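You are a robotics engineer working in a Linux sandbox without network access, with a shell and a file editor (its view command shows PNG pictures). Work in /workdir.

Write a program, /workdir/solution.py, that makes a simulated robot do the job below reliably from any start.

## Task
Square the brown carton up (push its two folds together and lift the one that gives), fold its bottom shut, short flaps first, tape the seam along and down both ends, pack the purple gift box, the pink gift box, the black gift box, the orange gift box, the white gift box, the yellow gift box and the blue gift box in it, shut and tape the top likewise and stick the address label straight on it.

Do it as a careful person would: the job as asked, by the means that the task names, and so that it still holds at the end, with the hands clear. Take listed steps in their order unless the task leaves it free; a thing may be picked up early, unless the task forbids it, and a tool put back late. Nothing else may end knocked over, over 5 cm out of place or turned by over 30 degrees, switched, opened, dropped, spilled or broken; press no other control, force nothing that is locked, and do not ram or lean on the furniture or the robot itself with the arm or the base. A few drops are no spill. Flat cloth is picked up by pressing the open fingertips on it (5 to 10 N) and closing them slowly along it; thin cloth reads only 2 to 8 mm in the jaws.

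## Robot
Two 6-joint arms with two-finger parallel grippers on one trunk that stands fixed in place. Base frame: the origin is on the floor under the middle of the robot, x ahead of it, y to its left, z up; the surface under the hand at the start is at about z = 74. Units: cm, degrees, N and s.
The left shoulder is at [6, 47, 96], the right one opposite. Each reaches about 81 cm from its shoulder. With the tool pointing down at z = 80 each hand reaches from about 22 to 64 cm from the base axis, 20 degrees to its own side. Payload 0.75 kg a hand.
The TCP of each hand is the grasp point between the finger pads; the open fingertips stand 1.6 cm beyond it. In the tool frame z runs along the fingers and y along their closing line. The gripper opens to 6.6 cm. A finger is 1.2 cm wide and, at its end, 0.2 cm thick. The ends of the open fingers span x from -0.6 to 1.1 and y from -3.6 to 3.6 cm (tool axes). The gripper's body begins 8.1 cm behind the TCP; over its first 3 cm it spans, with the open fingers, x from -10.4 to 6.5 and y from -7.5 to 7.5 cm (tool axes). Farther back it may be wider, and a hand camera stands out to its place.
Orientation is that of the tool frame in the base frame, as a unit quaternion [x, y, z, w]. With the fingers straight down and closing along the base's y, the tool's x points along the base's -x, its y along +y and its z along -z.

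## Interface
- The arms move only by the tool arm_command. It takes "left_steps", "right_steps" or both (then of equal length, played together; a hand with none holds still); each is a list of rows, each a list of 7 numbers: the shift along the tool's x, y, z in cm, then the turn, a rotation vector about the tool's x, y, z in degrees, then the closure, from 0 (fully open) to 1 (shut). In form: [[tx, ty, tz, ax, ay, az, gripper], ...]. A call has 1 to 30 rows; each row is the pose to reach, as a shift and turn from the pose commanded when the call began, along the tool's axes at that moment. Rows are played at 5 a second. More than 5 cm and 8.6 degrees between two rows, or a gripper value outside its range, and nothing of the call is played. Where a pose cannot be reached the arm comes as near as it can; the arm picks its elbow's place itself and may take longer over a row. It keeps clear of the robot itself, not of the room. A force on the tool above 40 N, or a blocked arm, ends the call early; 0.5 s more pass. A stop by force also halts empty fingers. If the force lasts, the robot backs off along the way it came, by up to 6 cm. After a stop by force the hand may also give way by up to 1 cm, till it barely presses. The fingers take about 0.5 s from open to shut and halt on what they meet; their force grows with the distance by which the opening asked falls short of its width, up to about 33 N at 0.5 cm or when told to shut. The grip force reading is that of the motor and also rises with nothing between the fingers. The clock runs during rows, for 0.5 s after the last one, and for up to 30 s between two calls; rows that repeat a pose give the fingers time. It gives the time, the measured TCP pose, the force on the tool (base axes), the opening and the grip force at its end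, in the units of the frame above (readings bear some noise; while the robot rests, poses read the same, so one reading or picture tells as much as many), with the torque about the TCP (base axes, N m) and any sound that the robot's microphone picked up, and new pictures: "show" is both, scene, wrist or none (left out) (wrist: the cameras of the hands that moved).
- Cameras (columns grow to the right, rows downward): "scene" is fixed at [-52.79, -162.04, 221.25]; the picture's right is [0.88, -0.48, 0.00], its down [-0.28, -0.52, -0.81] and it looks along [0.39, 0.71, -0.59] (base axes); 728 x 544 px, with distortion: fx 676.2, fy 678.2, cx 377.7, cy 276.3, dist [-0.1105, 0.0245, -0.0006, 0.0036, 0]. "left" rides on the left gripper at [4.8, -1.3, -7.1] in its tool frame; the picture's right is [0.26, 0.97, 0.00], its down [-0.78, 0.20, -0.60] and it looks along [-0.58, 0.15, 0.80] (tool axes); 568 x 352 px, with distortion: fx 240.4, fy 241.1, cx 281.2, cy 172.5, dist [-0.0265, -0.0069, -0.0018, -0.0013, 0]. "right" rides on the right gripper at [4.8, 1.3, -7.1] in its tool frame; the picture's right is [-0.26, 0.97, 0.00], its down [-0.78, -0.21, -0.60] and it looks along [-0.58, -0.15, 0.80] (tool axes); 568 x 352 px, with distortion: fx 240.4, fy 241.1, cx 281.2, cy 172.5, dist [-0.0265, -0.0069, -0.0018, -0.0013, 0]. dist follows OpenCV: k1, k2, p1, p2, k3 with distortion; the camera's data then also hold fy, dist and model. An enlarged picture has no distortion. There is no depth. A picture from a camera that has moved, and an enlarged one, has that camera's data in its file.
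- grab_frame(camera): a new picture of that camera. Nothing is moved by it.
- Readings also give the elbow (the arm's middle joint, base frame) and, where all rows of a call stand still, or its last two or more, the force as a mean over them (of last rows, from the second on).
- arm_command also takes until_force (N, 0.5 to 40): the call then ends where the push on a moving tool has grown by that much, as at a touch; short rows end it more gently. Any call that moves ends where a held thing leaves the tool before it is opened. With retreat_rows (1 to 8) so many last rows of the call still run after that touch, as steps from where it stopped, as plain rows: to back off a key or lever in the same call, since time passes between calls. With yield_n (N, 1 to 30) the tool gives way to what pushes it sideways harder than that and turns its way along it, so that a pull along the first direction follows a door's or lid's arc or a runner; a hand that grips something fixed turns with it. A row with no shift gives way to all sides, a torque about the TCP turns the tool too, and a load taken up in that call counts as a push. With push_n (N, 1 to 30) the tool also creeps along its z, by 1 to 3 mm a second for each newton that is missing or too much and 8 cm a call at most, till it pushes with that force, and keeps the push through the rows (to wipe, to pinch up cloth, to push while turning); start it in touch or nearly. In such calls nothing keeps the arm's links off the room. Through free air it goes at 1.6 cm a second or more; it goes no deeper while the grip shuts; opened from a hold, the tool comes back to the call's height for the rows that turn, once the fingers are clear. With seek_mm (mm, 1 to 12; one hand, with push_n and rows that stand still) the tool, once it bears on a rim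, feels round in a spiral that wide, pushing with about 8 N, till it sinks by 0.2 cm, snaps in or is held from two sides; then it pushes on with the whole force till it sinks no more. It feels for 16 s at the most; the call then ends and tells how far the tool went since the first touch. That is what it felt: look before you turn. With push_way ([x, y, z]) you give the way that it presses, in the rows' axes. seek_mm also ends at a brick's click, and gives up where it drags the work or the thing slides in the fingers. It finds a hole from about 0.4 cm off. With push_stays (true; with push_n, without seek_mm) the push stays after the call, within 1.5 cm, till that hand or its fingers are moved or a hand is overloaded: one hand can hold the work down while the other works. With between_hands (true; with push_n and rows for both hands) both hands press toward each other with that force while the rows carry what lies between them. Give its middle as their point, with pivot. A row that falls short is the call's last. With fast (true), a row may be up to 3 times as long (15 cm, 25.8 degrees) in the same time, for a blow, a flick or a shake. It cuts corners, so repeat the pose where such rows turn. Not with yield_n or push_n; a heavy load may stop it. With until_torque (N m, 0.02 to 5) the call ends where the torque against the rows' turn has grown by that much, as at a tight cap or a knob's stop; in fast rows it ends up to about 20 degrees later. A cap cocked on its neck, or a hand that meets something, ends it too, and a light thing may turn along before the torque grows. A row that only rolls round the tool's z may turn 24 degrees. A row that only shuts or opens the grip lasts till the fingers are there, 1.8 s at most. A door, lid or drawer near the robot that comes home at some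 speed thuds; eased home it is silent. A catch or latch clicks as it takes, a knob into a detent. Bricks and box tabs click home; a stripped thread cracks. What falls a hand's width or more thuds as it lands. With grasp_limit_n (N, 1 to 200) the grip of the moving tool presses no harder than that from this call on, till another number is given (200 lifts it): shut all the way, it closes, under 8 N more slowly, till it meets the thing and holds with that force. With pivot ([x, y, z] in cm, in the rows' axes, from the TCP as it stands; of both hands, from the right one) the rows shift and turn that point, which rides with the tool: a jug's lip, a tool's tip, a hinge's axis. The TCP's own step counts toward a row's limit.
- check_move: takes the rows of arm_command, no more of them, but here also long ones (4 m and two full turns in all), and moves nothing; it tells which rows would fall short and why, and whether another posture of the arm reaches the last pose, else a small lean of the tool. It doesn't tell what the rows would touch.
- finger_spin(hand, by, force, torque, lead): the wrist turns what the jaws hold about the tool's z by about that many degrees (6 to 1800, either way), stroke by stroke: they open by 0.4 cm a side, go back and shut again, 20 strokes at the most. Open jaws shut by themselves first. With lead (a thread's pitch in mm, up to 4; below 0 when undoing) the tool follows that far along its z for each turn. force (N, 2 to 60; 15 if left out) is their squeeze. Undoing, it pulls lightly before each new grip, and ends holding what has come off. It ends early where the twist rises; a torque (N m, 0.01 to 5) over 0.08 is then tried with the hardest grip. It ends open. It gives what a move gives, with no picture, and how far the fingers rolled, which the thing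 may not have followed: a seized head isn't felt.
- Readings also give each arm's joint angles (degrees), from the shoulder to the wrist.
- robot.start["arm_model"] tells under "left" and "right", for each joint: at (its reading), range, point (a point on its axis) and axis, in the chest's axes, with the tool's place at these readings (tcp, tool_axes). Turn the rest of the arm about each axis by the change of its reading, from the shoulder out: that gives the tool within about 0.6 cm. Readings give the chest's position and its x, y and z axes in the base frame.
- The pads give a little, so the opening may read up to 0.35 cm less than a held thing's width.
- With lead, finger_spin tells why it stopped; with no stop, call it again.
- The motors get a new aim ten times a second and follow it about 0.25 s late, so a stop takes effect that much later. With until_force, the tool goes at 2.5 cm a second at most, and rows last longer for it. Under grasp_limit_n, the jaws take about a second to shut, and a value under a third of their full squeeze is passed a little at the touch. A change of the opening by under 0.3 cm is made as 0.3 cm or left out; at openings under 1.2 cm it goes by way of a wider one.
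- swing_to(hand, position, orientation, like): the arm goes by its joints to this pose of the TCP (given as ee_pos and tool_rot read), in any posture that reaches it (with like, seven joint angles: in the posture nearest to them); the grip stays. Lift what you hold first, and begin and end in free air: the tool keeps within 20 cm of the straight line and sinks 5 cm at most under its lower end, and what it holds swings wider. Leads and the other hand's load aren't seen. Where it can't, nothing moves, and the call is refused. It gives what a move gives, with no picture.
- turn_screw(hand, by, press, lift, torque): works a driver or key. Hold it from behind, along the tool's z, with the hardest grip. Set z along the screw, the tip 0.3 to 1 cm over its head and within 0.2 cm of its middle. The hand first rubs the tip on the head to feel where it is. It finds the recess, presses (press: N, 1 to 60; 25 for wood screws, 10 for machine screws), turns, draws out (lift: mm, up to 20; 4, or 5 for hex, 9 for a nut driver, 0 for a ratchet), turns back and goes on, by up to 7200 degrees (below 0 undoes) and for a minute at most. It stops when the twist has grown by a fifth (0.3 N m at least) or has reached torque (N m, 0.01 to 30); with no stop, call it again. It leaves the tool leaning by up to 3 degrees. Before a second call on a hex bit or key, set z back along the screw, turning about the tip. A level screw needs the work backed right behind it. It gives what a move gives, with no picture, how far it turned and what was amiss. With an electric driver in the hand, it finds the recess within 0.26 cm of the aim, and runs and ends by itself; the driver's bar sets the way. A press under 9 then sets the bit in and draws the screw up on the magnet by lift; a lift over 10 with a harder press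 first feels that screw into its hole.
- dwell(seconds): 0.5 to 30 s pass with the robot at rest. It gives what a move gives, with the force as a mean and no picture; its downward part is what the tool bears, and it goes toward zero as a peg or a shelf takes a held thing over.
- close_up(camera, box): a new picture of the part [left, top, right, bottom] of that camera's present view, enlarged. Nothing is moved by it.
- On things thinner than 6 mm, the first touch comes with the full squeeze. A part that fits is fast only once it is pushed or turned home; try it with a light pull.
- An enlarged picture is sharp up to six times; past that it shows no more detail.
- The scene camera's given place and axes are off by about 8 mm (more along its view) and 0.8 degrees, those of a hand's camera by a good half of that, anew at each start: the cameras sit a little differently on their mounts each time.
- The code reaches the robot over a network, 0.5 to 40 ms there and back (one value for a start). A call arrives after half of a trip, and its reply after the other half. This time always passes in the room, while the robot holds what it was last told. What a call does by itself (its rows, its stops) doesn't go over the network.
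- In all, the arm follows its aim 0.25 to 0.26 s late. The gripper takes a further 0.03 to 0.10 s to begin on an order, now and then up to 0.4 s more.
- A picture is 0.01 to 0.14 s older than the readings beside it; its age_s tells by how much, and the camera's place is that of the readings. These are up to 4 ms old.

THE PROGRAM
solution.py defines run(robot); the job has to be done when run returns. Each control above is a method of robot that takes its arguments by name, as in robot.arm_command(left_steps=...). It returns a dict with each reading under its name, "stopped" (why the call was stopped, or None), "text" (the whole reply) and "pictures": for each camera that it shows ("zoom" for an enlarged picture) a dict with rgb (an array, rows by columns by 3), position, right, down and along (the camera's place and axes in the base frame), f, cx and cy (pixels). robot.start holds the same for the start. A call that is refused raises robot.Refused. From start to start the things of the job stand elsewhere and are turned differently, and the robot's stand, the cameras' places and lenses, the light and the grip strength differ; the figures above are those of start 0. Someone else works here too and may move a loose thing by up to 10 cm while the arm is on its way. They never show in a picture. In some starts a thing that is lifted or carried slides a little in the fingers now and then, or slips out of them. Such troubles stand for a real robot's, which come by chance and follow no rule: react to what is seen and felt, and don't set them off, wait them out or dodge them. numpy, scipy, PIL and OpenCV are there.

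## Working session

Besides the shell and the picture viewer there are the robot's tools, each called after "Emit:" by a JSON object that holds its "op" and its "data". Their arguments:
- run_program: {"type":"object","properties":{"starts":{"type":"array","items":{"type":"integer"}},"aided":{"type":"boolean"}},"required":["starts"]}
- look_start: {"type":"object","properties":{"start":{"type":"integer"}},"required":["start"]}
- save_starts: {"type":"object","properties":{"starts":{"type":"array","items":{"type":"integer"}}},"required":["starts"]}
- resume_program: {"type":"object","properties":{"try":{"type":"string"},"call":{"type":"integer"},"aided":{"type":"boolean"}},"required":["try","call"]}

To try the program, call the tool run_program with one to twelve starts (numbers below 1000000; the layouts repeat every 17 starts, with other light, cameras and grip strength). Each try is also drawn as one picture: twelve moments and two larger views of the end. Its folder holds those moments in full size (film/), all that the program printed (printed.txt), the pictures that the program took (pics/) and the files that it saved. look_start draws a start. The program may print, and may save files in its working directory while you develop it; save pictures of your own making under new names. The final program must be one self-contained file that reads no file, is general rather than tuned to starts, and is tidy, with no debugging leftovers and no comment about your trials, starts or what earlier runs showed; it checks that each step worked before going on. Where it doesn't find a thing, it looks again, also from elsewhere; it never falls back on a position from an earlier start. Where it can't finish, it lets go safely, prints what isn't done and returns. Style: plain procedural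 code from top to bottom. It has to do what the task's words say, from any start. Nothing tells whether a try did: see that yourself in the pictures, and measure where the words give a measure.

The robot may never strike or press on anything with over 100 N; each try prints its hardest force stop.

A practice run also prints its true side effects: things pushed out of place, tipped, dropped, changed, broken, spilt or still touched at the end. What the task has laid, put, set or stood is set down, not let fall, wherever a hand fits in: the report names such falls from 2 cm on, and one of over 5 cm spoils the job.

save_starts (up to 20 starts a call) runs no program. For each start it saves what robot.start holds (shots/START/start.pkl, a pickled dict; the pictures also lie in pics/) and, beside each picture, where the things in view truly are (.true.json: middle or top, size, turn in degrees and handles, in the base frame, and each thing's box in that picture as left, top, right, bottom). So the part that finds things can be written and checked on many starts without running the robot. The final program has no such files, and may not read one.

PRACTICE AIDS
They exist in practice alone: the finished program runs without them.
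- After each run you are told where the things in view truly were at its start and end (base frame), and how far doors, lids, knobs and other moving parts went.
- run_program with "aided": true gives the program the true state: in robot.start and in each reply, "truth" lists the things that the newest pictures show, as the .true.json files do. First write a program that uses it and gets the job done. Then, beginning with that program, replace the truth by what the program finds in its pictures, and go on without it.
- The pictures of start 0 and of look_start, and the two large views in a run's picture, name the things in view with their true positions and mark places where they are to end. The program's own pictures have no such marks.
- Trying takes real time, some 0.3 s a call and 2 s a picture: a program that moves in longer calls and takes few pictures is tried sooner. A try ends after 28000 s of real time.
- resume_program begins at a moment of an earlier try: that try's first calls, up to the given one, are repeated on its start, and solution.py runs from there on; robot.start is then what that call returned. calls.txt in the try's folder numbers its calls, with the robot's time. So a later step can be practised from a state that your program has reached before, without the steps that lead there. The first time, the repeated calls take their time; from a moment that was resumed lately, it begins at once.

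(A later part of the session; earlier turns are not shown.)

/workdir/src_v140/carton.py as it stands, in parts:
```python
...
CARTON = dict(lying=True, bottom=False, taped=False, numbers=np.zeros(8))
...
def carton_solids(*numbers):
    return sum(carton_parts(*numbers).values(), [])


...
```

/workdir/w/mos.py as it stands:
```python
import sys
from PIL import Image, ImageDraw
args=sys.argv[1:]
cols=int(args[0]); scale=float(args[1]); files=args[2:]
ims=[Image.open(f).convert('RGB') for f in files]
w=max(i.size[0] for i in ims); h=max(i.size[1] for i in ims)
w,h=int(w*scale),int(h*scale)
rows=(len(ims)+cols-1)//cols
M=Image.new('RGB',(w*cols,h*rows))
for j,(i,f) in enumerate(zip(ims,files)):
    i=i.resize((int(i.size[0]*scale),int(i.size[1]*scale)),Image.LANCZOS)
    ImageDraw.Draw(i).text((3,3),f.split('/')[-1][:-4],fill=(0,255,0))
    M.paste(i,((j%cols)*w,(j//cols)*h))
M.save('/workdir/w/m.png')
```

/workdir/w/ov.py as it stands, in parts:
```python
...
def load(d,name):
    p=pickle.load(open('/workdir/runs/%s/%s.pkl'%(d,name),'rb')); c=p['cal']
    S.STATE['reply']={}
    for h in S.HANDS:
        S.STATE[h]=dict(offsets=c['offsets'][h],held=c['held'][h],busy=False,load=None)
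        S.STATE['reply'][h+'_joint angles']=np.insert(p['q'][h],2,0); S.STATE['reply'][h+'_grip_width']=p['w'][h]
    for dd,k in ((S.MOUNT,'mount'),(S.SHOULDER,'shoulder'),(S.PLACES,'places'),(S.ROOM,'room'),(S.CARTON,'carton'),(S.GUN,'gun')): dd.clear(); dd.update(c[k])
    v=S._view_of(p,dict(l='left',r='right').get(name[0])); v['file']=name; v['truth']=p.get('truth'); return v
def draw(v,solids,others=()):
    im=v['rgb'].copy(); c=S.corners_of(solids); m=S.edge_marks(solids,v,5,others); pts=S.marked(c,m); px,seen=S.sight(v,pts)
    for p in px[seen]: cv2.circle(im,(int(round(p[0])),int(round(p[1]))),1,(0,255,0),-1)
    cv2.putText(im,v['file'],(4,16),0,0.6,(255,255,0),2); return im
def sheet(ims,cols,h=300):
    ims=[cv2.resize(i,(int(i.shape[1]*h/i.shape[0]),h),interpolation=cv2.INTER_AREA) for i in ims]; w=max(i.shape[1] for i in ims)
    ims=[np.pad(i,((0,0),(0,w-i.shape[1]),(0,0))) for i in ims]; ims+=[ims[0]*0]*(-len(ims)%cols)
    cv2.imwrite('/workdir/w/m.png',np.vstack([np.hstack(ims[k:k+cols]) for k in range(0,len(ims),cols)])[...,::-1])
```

```bash
cd /workdir; grep -v '^ *$' runs/141_start337/printed.txt | sed 's/  */ /g' | awk '/== 8/{f=1} f' | head -52 | cut -c1-200; ls runs/141_start334/*.png | tail -32 | xargs -n1 basename | tr '\n' ' '; echo; ls runs/141_start337/*.png | xargs -n1 basename | awk '{n=substr($0,2,3)+0; if (n>500) print n, $0}' | sort -n | awk '{printf "%s ", $2}'
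```

```text
== 8 pack_all t=679 CHECKPOINT 440
glance [ 36.1 -3.1 -51.6 -3.7 -45.6 -42.2 97.9 102.4] 0.78
glance [ 36. -3. -51.5 -1.4 89.3 88.9 97.5 102.8] 0.74
== 9 fold_top_flaps t=759 CHECKPOINT 474
gun [142.8 0.9 1.6 -0.3 0.6] 0.2 0.62
gun [142.7 0.8 1.5 0.3 1. ] 0.2 0.7
 press -9.6 -4.9 [-2.2 -0.2 0.1] 2.24
 press -9.2 -4.9 [-2.2 -0.4 0. ] 2.26
 press -8.9 -4.9 [-2.3 -0.3 -0.1] 2.29
 press -8.9 -3.0 [-2.2 -0.2 -0.2] 2.29
 press -8.6 -3.0 [-2.6 -0.4 -0. ] 2.29
 press -8.6 -1.2 [-2.5 -0.3 -0.3] 2.3
gun [142.4 1. 1.6 -0.1 1.6] 0.2 0.69
glance [ 36. -2.9 -51.4 -2.1 90. 89.2 98. 102.6] 0.76
glance [ 36. -3. -51.3 -2.4 90.2 89.5 97.9 102.5] 0.7
glance [ 35.9 -3.1 -50.4 -0.5 88.6 84.8 97.9 102.5] 0.62
 slope (-2, 4) 0.9668882503875735
gun [143.9 1.3 1.6 0.7 -0.5] 0.3 0.69
 press 13.0 -0.7 [1.1 0.5 0.3] 2.18
 press 12.4 -0.7 [1.8 0.7 0.4] 2.18
 press 12.4 -0.7 [1.8 0.8 0.5] 2.18
 press 12.4 -2.9 [1.8 0.9 0.8] 2.18
 press 12.4 -4.6 [1.8 1. 0.8] 2.18
 press 12.4 -5.9 [1.7 0.9 0.7] 2.18
gun [143.1 1.3 1.2 -0.3 -1.4] 0.4 0.71
inspect [ 36. -3.5 -53.6 -2. 87. 86.2 98.1 102.8] [np.float64(0.52)]
tape {'left': True, 'right': False, 'top': True}
gun [140. 0.8 1.6 0. 0.6] 0.2 0.72
 slope (-2, 4) 0.9627622629117553
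gun [140.2 0.8 1.2 0.7 0.4] 0.3 0.7
 press 13.0 -0.4 [1. 0.8 1.5] 2.17
 press 12.3 -0.4 [1.2 1. 1.9] 2.18
 press 11.6 -0.4 [0.2 0.5 2.1] 2.17
 press 10.9 -0.4 [0.2 0.5 2.2] 2.17
 press 10.2 -0.4 [0.3 0.5 2.1] 2.17
 press 13.0 -1.0 [1.3 0.7 0.6] 2.17
 press 12.4 -1.0 [1.8 1. 0.7] 2.17
 press 12.4 -1.0 [1.9 1. 0.8] 2.17
 press 12.4 -2.9 [1.8 1.1 0.6] 2.17
 press 12.4 -4.6 [1.8 1.2 0.6] 2.17
 press 12.4 -5.9 [1.7 1. 0.4] 2.18
gun [138.9 0.9 1.2 0. -0.3] 0.6 0.49
inspect [ 35.9 -4.3 -56.6 -1.9 86.6 78.7 98. 103.2] [np.float64(0.54)]
tape {'left': True, 'right': False, 'top': True}
gun [143.6 0.6 1.5 -0.2 0.5] 0.2 0.73
 slope (-2, 4) 0.9652420496607164
gun [144. 0.6 1.2 0.6 0.4] 0.2 0.65
 press 13.0 -1.0 [1. 0.5 0.3] 2.17
 press 12.3 -1.0 [1.6 0.9 0.5] 2.17
 press 11.8 -1.0 [2. 1.1 0.6] 2.17
 press 11.8 -1.0 [2.1 1.2 0.8] 2.17
 press 11.8 -2.9 [2. 1.2 0.7] 2.17
z140.png z153.png z157.png z164.png z173.png z181.png z183.png z189.png z200.png z208.png z222.png z230.png z236.png z254.png z269.png z281.png z302.png z324.png z333.png z350.png z373.png z394.png z403.png z419.png z440.png z445.png z463.png z470.png z485.png z492.png z508.png z515.png 
l501.png z502.png l503.png z504.png l509.png z510.png l520.png z521.png l527.png z528.png l539.png z540.png r547.png z548.png l550.png r553.png z554.png l556.png r558.png r560.png r563.png z564.png l570.png z571.png l576.png z577.png l595.png z596.png r602.png z603.png l605.png r607.png z608.png l610.png r612.png r614.png r617.png z618.png l624.png z625.png l631.png z632.png l644.png z645.png r653.png z654.png l656.png r658.png z659.png l661.png r663.png r665.png r668.png z669.png r677.png z678.png r680.png z681.png r683.png l685.png r688.png z690.png l698.png z699.png l700.png z701.png r707.png z708.png r711.png z712.png l718.png z719.png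 l724.png z725.png l754.png z755.png r762.png z763.png l765.png r767.png z768.png l770.png r772.png r774.png s775.png 
```

```bash
cd /workdir; ls runs/141_start334/*.png | xargs -n1 basename | awk '{n=substr($0,2,3)+0; if (n>440) print n, $0}' | sort -n | awk '{printf "%s ", $2}'; echo; for d in runs/141_*; do echo $d $(grep -v '^ *$' $d/printed.txt | sed 's/  */ /g; s/\[ /[/' | grep -B1 -E '^== (4|9)' | grep glance | cut -c1-70); done
```

```text
l442.png r444.png z445.png r462.png z463.png l466.png r469.png z470.png r484.png z485.png l488.png r491.png z492.png r507.png z508.png l511.png r514.png z515.png s516.png 
runs/141_start330 glance [36.8 -2. -51.1 1.3 89.8 91.1 107.6 107.7] 0.69 glance [37. -2.7 -50.6 -1.6 88.1 89.7 97.9 103.2] 0.74
runs/141_start331 glance [36.7 -2.4 -52.5 2. 89.3 88.7 108.2 108.2] 0.66 glance [36. -2.2 -47.8 -2. 90. 90. 98.2 104.8] 0.72
runs/141_start332 glance [37.2 -3.1 -52.1 0.9 90.5 92. 106.2 106.8] 0.71 glance [37.2 -2.9 -50.1 -1.8 88. 89.5 97.9 102.4] 0.76
runs/141_start333 glance [36.2 -2.4 -51.5 1.4 92.3 91.6 105.3 106.3] 0.64 glance [36.2 -2.9 -49.3 -1.9 89.6 90.2 98. 104.2] 0.73
runs/141_start334 glance [36.7 -2.3 -49.5 2.4 90.3 90.5 106.5 106.5] 0.73
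runs/141_start335 glance [36.3 -2. -52.4 1.5 91. 90.5 104.5 106. ] 0.76 glance [37.5 -3.1 -48.4 -2.7 90.6 91.9 97.7 102.5] 0.79
runs/141_start336 glance [36.6 -1.6 -51.2 1.5 89.1 90.4 98.9 99. ] 0.75 glance [37. -2.8 -49.5 -2.9 89.4 90.7 97.7 102.3] 0.77
runs/141_start337 glance [36.8 -3.2 -51.5 2.7 90.6 89.7 105.3 105.9] 0.72 glance [36. -3. -51.5 -1.4 89.3 88.9 97.5 102.8] 0.74
runs/141_start338 glance [36. -2.3 -50.9 1.1 90.2 91.4 104. 105.7] 0.69 glance [35.5 -2.2 -47.5 -2.1 89.6 90.4 97.9 103.5] 0.71
runs/141_start339 glance [37.2 -3.2 -51.1 2.1 89.9 91.2 105.6 106.5] 0.64 glance [37.2 -2.5 -49.6 -1.6 90.7 90. 98.1 82.4] 0.61
```

```bash
cd /workdir; cat > w/o334.py <<'EOF'
import sys; sys.path.insert(0,'/workdir/w')
from ov import *
ims=[]
for n in ('r462','z463'):
    v=load('141_start334',n)
    for a in (74,103):
        x=S.CARTON['numbers'].copy(); x[7]=a; x[6]=100
        ims.append(draw(v,S.carton_solids(*x)))
sheet(ims,2,420)
EOF
python3 w/o334.py
```

```text
(no output)
```

View /workdir/w/m.png

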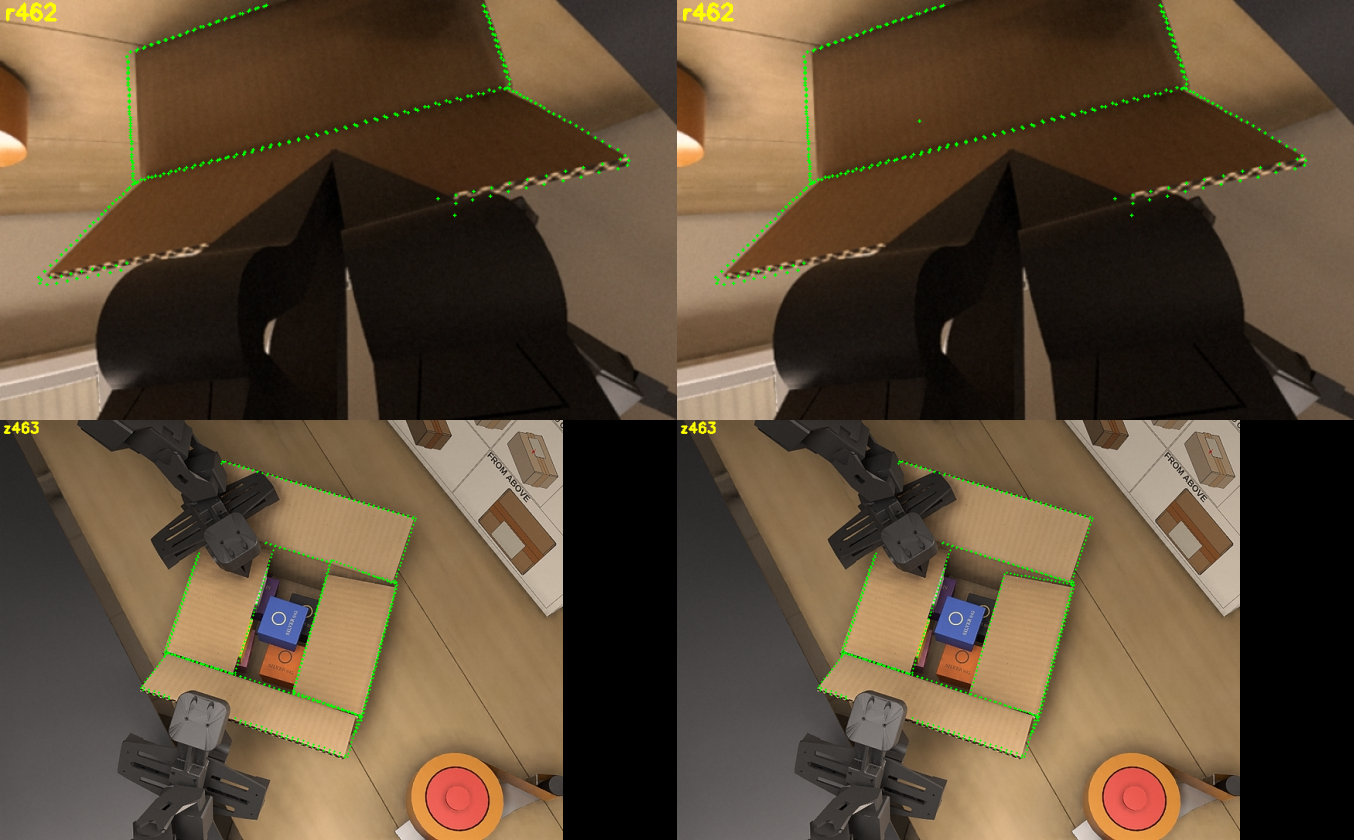

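```bash
cd /workdir; d=runs/141_start337; python3 w/mos.py 3 0.85 $d/z540.png $d/r547.png $d/z554.png $d/r556.png $d/r558.png $d/r560.png $d/r612.png $d/r663.png $d/r772.png 2>&1 | tail -1; ls $d/*55[0-9].png $d/*56[0-9].png
```

```text
FileNotFoundError: [Errno 2] No such file or directory: 'runs/141_start337/r556.png'
runs/141_start337/l550.png
runs/141_start337/l556.png
runs/141_start337/r553.png
runs/141_start337/r558.png
runs/141_start337/r560.png
runs/141_start337/r563.png
runs/141_start337/z554.png
runs/141_start337/z564.png
```

```bash
cd /workdir; d=runs/141_start337; python3 w/mos.py 3 0.8 $d/z540.png $d/z554.png $d/r553.png $d/r558.png $d/r560.png $d/r612.png $d/r663.png $d/r772.png $d/z768.png 2>&1 | tail -1
```

```text
(no output)
```

View /workdir/w/m.png

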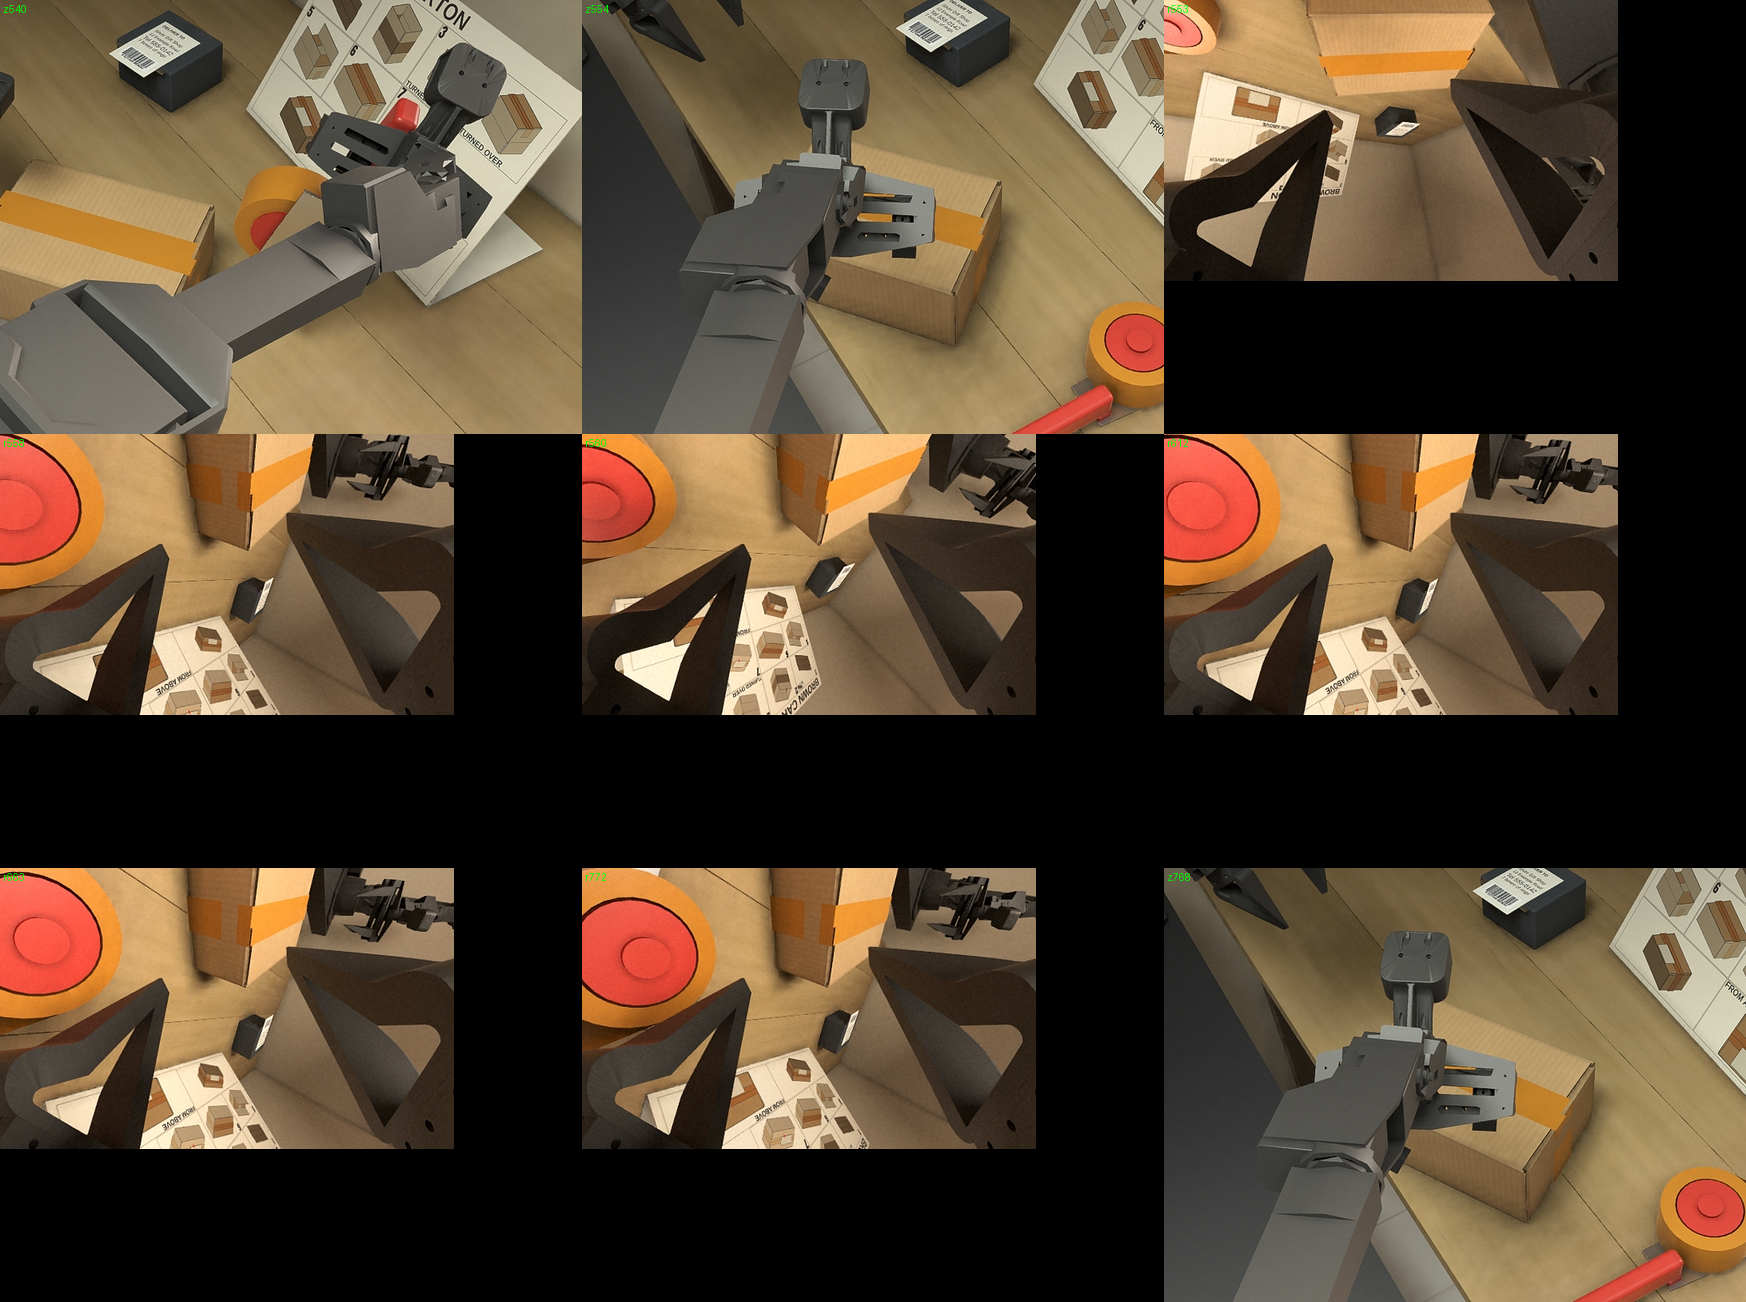

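```bash
cd /workdir; cat > w/strokes.py <<'EOF'
import sys,glob,re
for run in sys.argv[1:]:
  for d in sorted(glob.glob('/workdir/runs/%s_*'%run)):
    L=[re.sub(r'\s+',' ',l.replace('[ ','[')).strip() for l in open(d+'/printed.txt') if l.strip()]
    cur=None; phase='B'; place=''
    for l in L:
        if l.startswith('== 8'): phase='T'
        if l.startswith(('glance','inspect')) and cur is None: place=' '.join(l.split('[')[1].split()[:3])
        if l.startswith('slope'): cur=dict(slope=l.split(')')[0][7:],gun=[],press=[],place=place)
        elif cur is not None and l.startswith('gun') and not cur['press']: cur['gun']=l.split('[')[1].split(']')[0]
        elif cur is not None and l.startswith('press'):
            v=[float(x) for x in re.findall(r'-?\d+\.?\d*',l)]; cur['press'].append(v)
        elif cur is not None and l.startswith('tape'):
            ok="'right': True" in l
            P=cur['press']
            if P:
                k=max(i for i,p in enumerate(P) if p[1]>-2.5); n=min(i for i,p in enumerate(P) if p[1]<-2.5)
                f=lambda p:'%.1f %.1f|%.1f %.1f %.1f'%tuple(p[:5])
                print(d[-12:],phase,'ok ' if ok else 'BAD',cur['slope'].ljust(7),cur['place'].ljust(16),cur['gun'].ljust(24),len(P),' ; '.join(f(P[i]) for i in (0,k,n)))
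            cur=None
EOF
python3 w/strokes.py 135 138 140 141 > /tmp/st.txt; grep -c ok /tmp/st.txt; grep BAD /tmp/st.txt; echo; awk '{print $4 $5, $2, $3}' /tmp/st.txt | sort | uniq -c; grep -v '\-6, \-6' /tmp/st.txt | grep ok
```

```text
76
135_start306 T BAD -2, 4   36.2 -2.7 -50.7  144.3 1.3 1.4 0.9 0.1    5 13.0 -0.6|0.8 0.4 1.2 ; 12.3 -0.6|1.5 0.7 1.7 ; 12.3 -3.0|1.6 0.9 3.1
135_start308 B BAD -6, -6  36.7 -2.2 -51.5  141.1 1.1 1.3 0.8 0.2    7 13.0 -0.6|1.0 0.3 0.6 ; 11.8 -0.6|1.8 0.8 1.9 ; 11.8 -3.0|1.5 0.9 2.9
138_start311 T BAD 8, 13   36. -3. -45.8    137. 1.7 1.7 -0.1 -1.    7 13.0 -0.7|0.8 0.5 0.1 ; 11.6 -0.7|1.1 0.7 -0.3 ; 11.6 -2.9|1.0 0.6 0.5
138_start314 T BAD 2, 8    35.8 -2.5 -47.7  141.7 1.1 1.4 0. 0.4     7 13.0 -0.7|1.1 0.5 0.3 ; 12.3 -0.7|1.7 0.8 0.6 ; 12.3 -2.9|1.6 0.9 0.4
138_start318 T BAD -2, 4   36.8 -3.5 -49.   150.7 0.9 1.5 -0.5 -0.2  6 13.0 -0.7|1.3 0.6 0.2 ; 12.5 -0.7|1.8 0.9 0.5 ; 12.5 -2.9|1.8 0.9 0.8
140_start323 T BAD -2, 4   36.6 -3.7 -50.6  142.2 1.1 1.5 0.3 0.3    6 13.0 -0.7|1.1 0.6 0.3 ; 12.3 -0.7|1.5 0.7 0.4 ; 12.3 -2.9|1.5 0.8 0.7
140_start326 T BAD 2, 8    36.6 -3.3 -48.2  141.6 0.9 1.3 -0.3 0.2   6 13.0 -0.7|1.4 0.5 0.3 ; 12.6 -0.7|1.7 0.8 0.5 ; 12.6 -2.9|1.7 0.9 0.7
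140_start326 T BAD -2, 4   36.6 -3.3 -48.2  143.1 0.9 1.3 -0.1 -0.   7 13.0 -0.4|1.0 0.4 0.3 ; 12.3 -0.4|1.7 0.7 0.6 ; 12.3 -2.9|1.7 0.8 0.9
141_start337 T BAD -2, 4   35.9 -3.1 -50.4  143.9 1.3 1.6 0.7 -0.5   6 13.0 -0.7|1.1 0.5 0.3 ; 12.4 -0.7|1.8 0.8 0.5 ; 12.4 -2.9|1.8 0.9 0.8
141_start337 T BAD -2, 4   35.9 -3.1 -50.4  140.2 0.8 1.2 0.7 0.4    11 13.0 -0.4|1.0 0.8 1.5 ; 12.4 -1.0|1.9 1.0 0.8 ; 12.4 -2.9|1.8 1.1 0.6
141_start337 T BAD -2, 4   35.9 -3.1 -50.4  144. 0.6 1.2 0.6 0.4     7 13.0 -1.0|1.0 0.5 0.3 ; 11.8 -1.0|2.1 1.2 0.8 ; 11.8 -2.9|2.0 1.2 0.7
141_start337 T BAD -2, 4   35.9 -3.1 -50.4  144.7 1. 1.1 0.8 -1.4    19 13.0 0.2|0.4 0.5 0.8 ; 10.2 -1.0|0.4 0.2 1.8 ; 10.2 -2.9|0.1 0.4 2.5

      8 -2,4 T BAD
     17 -2,4 T ok
      3 -5,0 B ok
      1 -6,-6 B BAD
     35 -6,-6 B ok
      1 2,8 B ok
      2 2,8 T BAD
     15 2,8 T ok
      1 8,13 T BAD
      5 8,13 T ok
135_start300 T ok  -2, 4   36.8 -2.8 -48.   145.5 1.5 1.7 -0.1 0.3   5 13.0 -0.6|1.2 0.5 0.4 ; 12.5 -0.6|1.8 0.8 0.7 ; 12.5 -3.0|1.7 0.8 0.7
135_start301 T ok  -2, 4   36. -2.8 -48.8   148.2 1.5 1.6 0.6 0.1    5 13.0 -0.6|1.1 0.5 0.4 ; 12.4 -0.6|1.7 0.8 0.6 ; 12.4 -3.0|1.8 0.9 0.7
135_start302 T ok  2, 8    36.9 -2.5 -48.6  142.4 1.1 1.3 0.2 0.3    5 13.0 -0.6|1.1 0.5 0.4 ; 12.3 -0.6|1.8 0.8 0.7 ; 12.3 -3.0|1.6 0.9 0.7
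135_start303 T ok  -2, 4   36.5 -2.7 -49.8  138.9 1.2 1.3 0.7 0.9    5 13.0 -0.6|1.2 0.6 0.6 ; 12.5 -0.6|1.7 0.9 0.7 ; 12.5 -3.0|1.7 0.8 0.8
135_start304 T ok  -2, 4   36.5 -2.9 -49.8  144.1 0.9 1.2 0. -0.1    5 13.0 -0.6|1.1 0.4 0.3 ; 12.3 -0.6|1.8 0.8 0.6 ; 12.3 -3.0|1.7 0.7 0.9
135_start305 T ok  -2, 4   37. -2.9 -49.2   142.6 1. 1.3 1. -0.      5 13.0 -0.6|1.3 0.6 0.5 ; 12.5 -0.6|1.8 0.9 0.7 ; 12.5 -3.0|1.7 0.8 0.7
135_start306 T ok  -2, 4   36.2 -2.7 -50.7  142. 0.8 1.3 1.2 1.      10 13.0 0.0|0.8 0.6 1.0 ; 12.3 -0.7|1.8 0.8 1.0 ; 12.3 -3.0|1.7 0.9 0.8
135_start307 T ok  2, 8    36.8 -3. -48.5   138. 0.9 1.6 0.5 0.      7 13.0 -0.6|1.0 0.4 0.5 ; 11.9 -0.6|1.5 0.6 0.3 ; 11.9 -3.0|1.4 0.7 0.5
135_start308 T ok  -2, 4   36.9 -2.3 -50.   145.3 1.1 1.4 0.8 0.4    6 13.0 -0.6|0.9 0.5 0.2 ; 12.3 -0.6|1.5 0.8 0.7 ; 12.3 -3.0|1.4 0.9 0.9
135_start309 T ok  2, 8    37.4 -2.5 -49.5  140. 0.9 1.2 0.3 0.2     6 13.0 -0.6|0.9 0.4 0.2 ; 12.3 -0.6|1.5 0.6 0.3 ; 12.3 -3.0|1.4 0.7 0.8
138_start310 B ok  2, 8    38.6 -4.2 -57.2  139.3 1. 1.2 0.5 0.7     7 13.0 -0.7|1.0 0.5 0.5 ; 12.3 -0.7|1.7 1.0 0.5 ; 12.3 -2.9|1.6 0.9 0.7
138_start310 T ok  8, 13   37.3 -2.2 -48.2  139.7 1. 1.3 0.3 0.3     8 13.0 -0.7|1.1 0.4 0.1 ; 12.3 -0.7|1.6 0.7 0.4 ; 12.3 -2.9|1.4 0.9 0.6
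138_start311 B ok  -5, 0   36.2 -2.2 -50.2  133.6 1.4 1.2 0.4 -2.2   7 13.0 -0.7|1.0 0.5 0.2 ; 12.3 -0.7|1.6 0.8 0.8 ; 12.3 -2.9|1.5 0.7 0.9
138_start311 T ok  8, 13   36. -3. -45.8    138.9 1.2 1.2 -1.4 -3.   14 13.0 -0.4|0.8 0.7 0.7 ; 11.6 -1.6|1.3 0.8 -0.2 ; 11.6 -2.9|1.2 0.8 0.4
138_start313 T ok  2, 8    36.5 -3.6 -50.2  133.7 1.1 1.4 0.3 0.3    8 13.0 -0.7|1.1 0.4 0.4 ; 12.4 -0.7|1.6 0.7 0.3 ; 12.4 -2.9|1.4 0.7 0.6
138_start314 T ok  -2, 4   35.8 -2.5 -47.7  144.3 1.1 1.3 -0.2 0.7   10 13.0 -0.4|1.0 0.6 0.9 ; 12.3 -1.0|1.7 0.9 0.5 ; 12.3 -2.9|1.7 0.9 0.7
138_start315 T ok  -2, 4   37.3 -2.4 -50.3  140.9 1.2 1.2 0.3 0.2    9 13.0 -0.7|1.0 0.5 0.3 ; 12.3 -0.7|1.6 0.8 0.6 ; 12.3 -2.9|1.5 0.7 0.7
138_start316 T ok  2, 8    36.6 -2.4 -46.5  144.2 1. 1.3 -0.3 0.1    6 13.0 -0.7|1.1 0.6 0.2 ; 12.4 -0.7|1.7 0.8 0.5 ; 12.4 -2.9|1.7 0.9 0.9
138_start317 T ok  2, 8    37.2 -2.8 -49.1  136.3 1. 1.3 0.3 0.3     8 13.0 -0.7|0.9 0.4 0.4 ; 12.0 -0.7|1.7 0.7 0.5 ; 12.0 -2.9|1.5 0.8 0.7
138_start318 T ok  -2, 4   36.8 -3.5 -49.   149.2 1. 1.3 0.7 -0.     10 13.0 -0.4|0.9 0.5 0.6 ; 11.9 -1.0|1.9 0.9 0.6 ; 11.9 -2.9|1.8 0.9 0.8
138_start319 T ok  2, 8    37.3 -2.5 -50.5  139.6 1.2 1.1 0.6 -0.6   9 13.0 -0.7|0.9 0.5 0.3 ; 12.3 -0.7|1.5 0.8 0.7 ; 12.3 -2.9|1.4 0.9 0.7
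140_start312 T ok  8, 13   37. -2.3 -49.4   132.4 0.9 1.3 0.3 -0.7   10 13.0 -0.7|0.8 0.4 0.1 ; 11.1 -0.7|1.4 0.8 -0.1 ; 11.1 -2.9|1.4 1.1 1.8
140_start319 B ok  -5, 0   36.8 -2.3 -51.8  132.5 0.9 1.3 0. -0.9    6 13.0 -0.7|1.0 0.5 0.6 ; 12.3 -0.7|1.6 0.7 1.0 ; 12.3 -2.9|1.6 0.9 1.1
140_start319 T ok  8, 13   37.3 -2.7 -49.7  132.8 1. 1.3 0.4 -0.3    8 13.0 -0.7|0.7 0.4 0.3 ; 11.2 -0.7|1.3 0.8 -0.3 ; 11.2 -2.9|1.3 0.8 0.7
140_start320 T ok  -2, 4   36.2 -3.5 -48.2  141.8 1.1 1.3 0.5 0.1    6 13.0 -0.7|1.2 0.6 0.7 ; 12.4 -0.7|1.7 0.9 1.0 ; 12.4 -2.9|1.7 0.9 0.9
140_start321 T ok  2, 8    36.9 -3.2 -49.7  139.4 1.3 1.4 0.2 -0.4   7 13.0 -0.7|1.3 0.6 0.5 ; 12.5 -0.7|1.7 0.9 0.8 ; 12.5 -2.9|1.6 1.0 0.8
140_start322 T ok  -2, 4   36.3 -2.3 -48.5  144.2 1. 1.3 1. 0.3      6 13.0 -0.7|1.2 0.5 0.3 ; 12.4 -0.7|1.7 0.8 0.6 ; 12.4 -2.9|1.7 0.9 0.8
140_start323 T ok  2, 8    36.6 -3.7 -50.6  136.3 0.7 1.5 0.2 0.3    11 13.0 -0.4|0.8 0.5 0.6 ; 11.7 -1.0|1.8 1.0 0.6 ; 11.7 -2.9|1.7 1.0 0.7
140_start324 T ok  8, 13   36.8 -2.9 -48.2  139.4 1.1 1.2 0.3 -0.1   8 13.0 -0.7|1.0 0.4 0.1 ; 12.3 -0.7|1.5 0.7 0.3 ; 12.3 -2.9|1.4 0.9 0.7
140_start325 B ok  -5, 0   36.6 -1.9 -51.7  129.6 1.2 1.6 1.4 0.2    7 13.0 -0.7|0.9 0.3 0.5 ; 12.3 -0.7|1.5 0.6 0.9 ; 12.3 -2.9|1.4 0.8 1.1
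140_start325 T ok  2, 8    36.7 -3.4 -49.4  140.5 1.3 1.6 1.1 0.4    9 13.0 -0.7|1.0 0.5 0.2 ; 11.9 -0.7|1.5 0.7 0.2 ; 11.9 -2.9|1.3 0.6 0.7
140_start326 T ok  -2, 4   36.6 -3.3 -48.2  145.2 0.8 1.1 0. 0.1     7 13.0 -1.0|1.3 0.6 0.3 ; 12.0 -1.0|2.1 1.1 0.5 ; 12.0 -2.9|2.0 1.1 0.8
140_start327 T ok  2, 8    38. -3.7 -51.2   136.3 0.9 1.2 0.3 0.4    9 13.0 -0.7|1.1 0.7 0.3 ; 12.4 -0.7|1.6 0.8 0.6 ; 12.4 -2.9|1.4 0.8 0.9
141_start330 T ok  2, 8    37. -2.7 -50.6   138.7 1. 1.2 0.2 0.5     7 13.0 -0.7|1.0 0.3 0.3 ; 12.3 -0.7|1.5 0.6 0.3 ; 12.3 -2.9|1.4 0.8 0.8
141_start331 T ok  -2, 4   36. -2.4 -47.9   141.8 1.1 1.4 -0.3 -0.3  6 13.0 -0.7|1.3 0.5 0.4 ; 12.6 -0.7|1.8 0.8 0.7 ; 12.6 -2.9|1.7 0.8 0.8
141_start332 T ok  -2, 4   37.2 -3.1 -50.5  143.4 1.3 1.8 0.5 0.8    7 13.0 -0.7|0.9 0.5 0.3 ; 12.3 -0.7|1.5 0.8 0.6 ; 12.3 -2.9|1.5 1.0 0.9
141_start333 T ok  2, 8    36.4 -2.9 -49.6  137.1 1.2 1.3 -0.2 -0.7  8 13.0 -0.7|0.9 0.6 0.1 ; 11.6 -0.7|1.5 0.8 -0.3 ; 11.6 -2.9|1.3 0.7 0.5
141_start335 T ok  -2, 4   37.4 -3.1 -48.6  150.4 1. 1.3 -0.2 -0.    7 13.0 -0.7|0.9 0.4 0.3 ; 12.3 -0.7|1.5 0.6 0.5 ; 12.3 -2.9|1.5 0.8 0.6
141_start336 T ok  2, 8    37.1 -2.9 -49.5  142.5 1.1 1. 0.3 -0.1    6 13.0 -0.7|1.0 0.5 0.4 ; 12.3 -0.7|1.6 0.9 0.6 ; 12.3 -2.9|1.6 0.7 0.6
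141_start338 T ok  2, 8    35.7 -2.4 -47.5  140.8 1.2 1.3 0. 0.1     7 13.0 -0.7|1.0 0.4 0.2 ; 12.3 -0.7|1.6 0.8 0.6 ; 12.3 -2.9|1.5 0.9 0.7
141_start339 T ok  -2, 4   37.1 -2.4 -49.7  144.5 1. 1.2 0.7 0.2     6 13.0 -0.7|0.9 0.6 0.2 ; 12.3 -0.7|1.5 0.7 0.6 ; 12.3 -2.9|1.5 0.8 0.7grep: warning: stray \ before -
```

```bash
cd /workdir; ls *.md *.txt 2>/dev/null; ls w | tr '\n' ' '; cat w/ends.py; sed -n '470,478p;536,545p' runs/141_start337/calls.txt | cut -c1-150
```

```text
parts.txt
act.py act2.py act3.py all.py ck.py d1.py d2.py d3.py dev.py dry.py dry_patch.py e1.py e10.py e11.py e12.py e13.py e14.py e141.py e15.py e16.py e17.py e18.py e19.py e2.py e20.py e21.py e22.py e23.py e24.py e25.py e26.py e27.py e28.py e29.py e3.py e30.py e31.py e32.py e33.py e34.py e35.py e36.py e37.py e38.py e39.py e4.py e40.py e41.py e42.py e43.py e44.py e45.py e46.py e47.py e48.py e49.py e5.py e50.py e51.py e52.py e53.py e54.py e55.py e56.py e57.py e58.py e59.py e6.py e60.py e61.py e62.py e63.py e64.py e65.py e66.py e67.py e68.py e69.py e7.py e70.py e71.py e72.py e73.py e74.py e75.py e76.py e77.py e8.py e9.py ed.py ends.py eyes.pkl film.py fl.py g1.py g2.py g3.py g4.py g5.py gun.py lab1.py lab2.py lab3.py label_old.py lay lay.py lg.py m.png m0.png m1.png m2.png maps.py mklay.py mos.py motion_old.py o334.py off.py ov.py par.sh pr.sh s138.py setup_before_vblock.py setup_vblock.py strokes.py survey_old.py t1.py t10.py t11.py t12.py t13.py t14.py t15.py t16.py t2.py t20.py t21.py t3.py t4.py t5.py t50.py t6.py t7.py t8.py t9.py truths.py up.py v1.py v10.py v11.py v12.py v13.py v14.py v2.py v3.py v4.py v5.py v6.py v7.py v8.py v9.py vision_old.py """ends.py RUNDIRS... : rectified end walls after each taping -> w/m.png"""
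import sys,glob,os,pickle,numpy as np,cv2
sys.path.insert(0,'/workdir/w'); import ov; from ov import S
def wall(v,C,s):
    yy,zz=np.meshgrid(np.arange(-9.5,9.5,0.1),np.arange(1.5,-8,-0.1))
    P=S.apply(C,np.stack([np.full(yy.shape,s*(S.HALF[0]+0.18)),s*yy,S.TOP+zz],-1).reshape(-1,3))
    px,seen=S.sight(v,P); n=C[:3,0]*s; d=v['eye'][:3,3]-P.mean(0)
    im=S.sample(v['rgb'],S.project(v,P).reshape(*yy.shape,2))
    return seen.mean()**2*max(0,n@S.unit(d))*min(S.scale_at(v,P.mean(0)),9),im
rows=[]
for d in sys.argv[1:]:
    d=os.path.basename(d); names=sorted((os.path.basename(f)[:-4] for f in glob.glob('/workdir/runs/%s/[lrz][0-9]*.pkl'%d)),key=lambda n:int(n[1:]))
    sessions,cur,had=[],None,False
    for n in names:
        c=pickle.load(open('/workdir/runs/%s/%s.pkl'%(d,n),'rb'))['cal']
        if 'gun' not in c['places'] and c['gun'].get('home') is not None: had,cur=True,None; continue
        if had and c['carton']['taped']: cur=[]; sessions.append(cur); had=False
        if cur is not None and not c['carton']['lying'] and len(cur)<10 and (not cur or int(n[1:])-int(cur[-1][1:])<6): cur.append(n)
    ims=[]
    for ses in sessions:
        ov.load(d,ses[min(5,len(ses)-1)]); C=S.carton_now(); vs=[ov.load(d,n) for n in ses[2:]]
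        if not vs: continue
        for s in (-1,1):
            (q,im),v=max(((wall(v,C,s),v) for v in vs),key=lambda t:t[0][0]); im=im.copy()
            for z in (0,2,4,6): cv2.line(im,(0,15+10*z),(8,15+10*z),(0,255,0))
            cv2.putText(im,'%s %s %s'%(d.split('start')[1],'LR'[s>0],v['file']),(12,90),0,0.4,(0,0,255),1); ims.append(im)
    rows+=ims
ov.sheet(rows,8,95)
470 753.7 s swing_to
471 758.2 s arm_command
472 759.7 s arm_command
473 759.7 s grab_frame
474 759.9 s close_up
475 762.5 s arm_command
476 763.7 s swing_to
477 765.8 s swing_to
478 765.8 s grab_frame
536 841.7 s arm_command
537 843.8 s arm_command
538 849.8 s arm_command
539 849.8 s grab_frame
540 849.9 s close_up
541 852.0 s swing_to
542 853.5 s swing_to
543 855.0 s arm_command
544 859.8 s arm_command
545 862.1 s arm_command
```

```bash
cd /workdir; python3 w/ends.py runs/141_start337 runs/140_start326 runs/140_start323 runs/138_start318 runs/138_start314 runs/138_start311 && python3 -c "
import cv2; i=cv2.imread('/workdir/w/m.png'); print(i.shape)"
```

```text
(570, 1520, 3)
```

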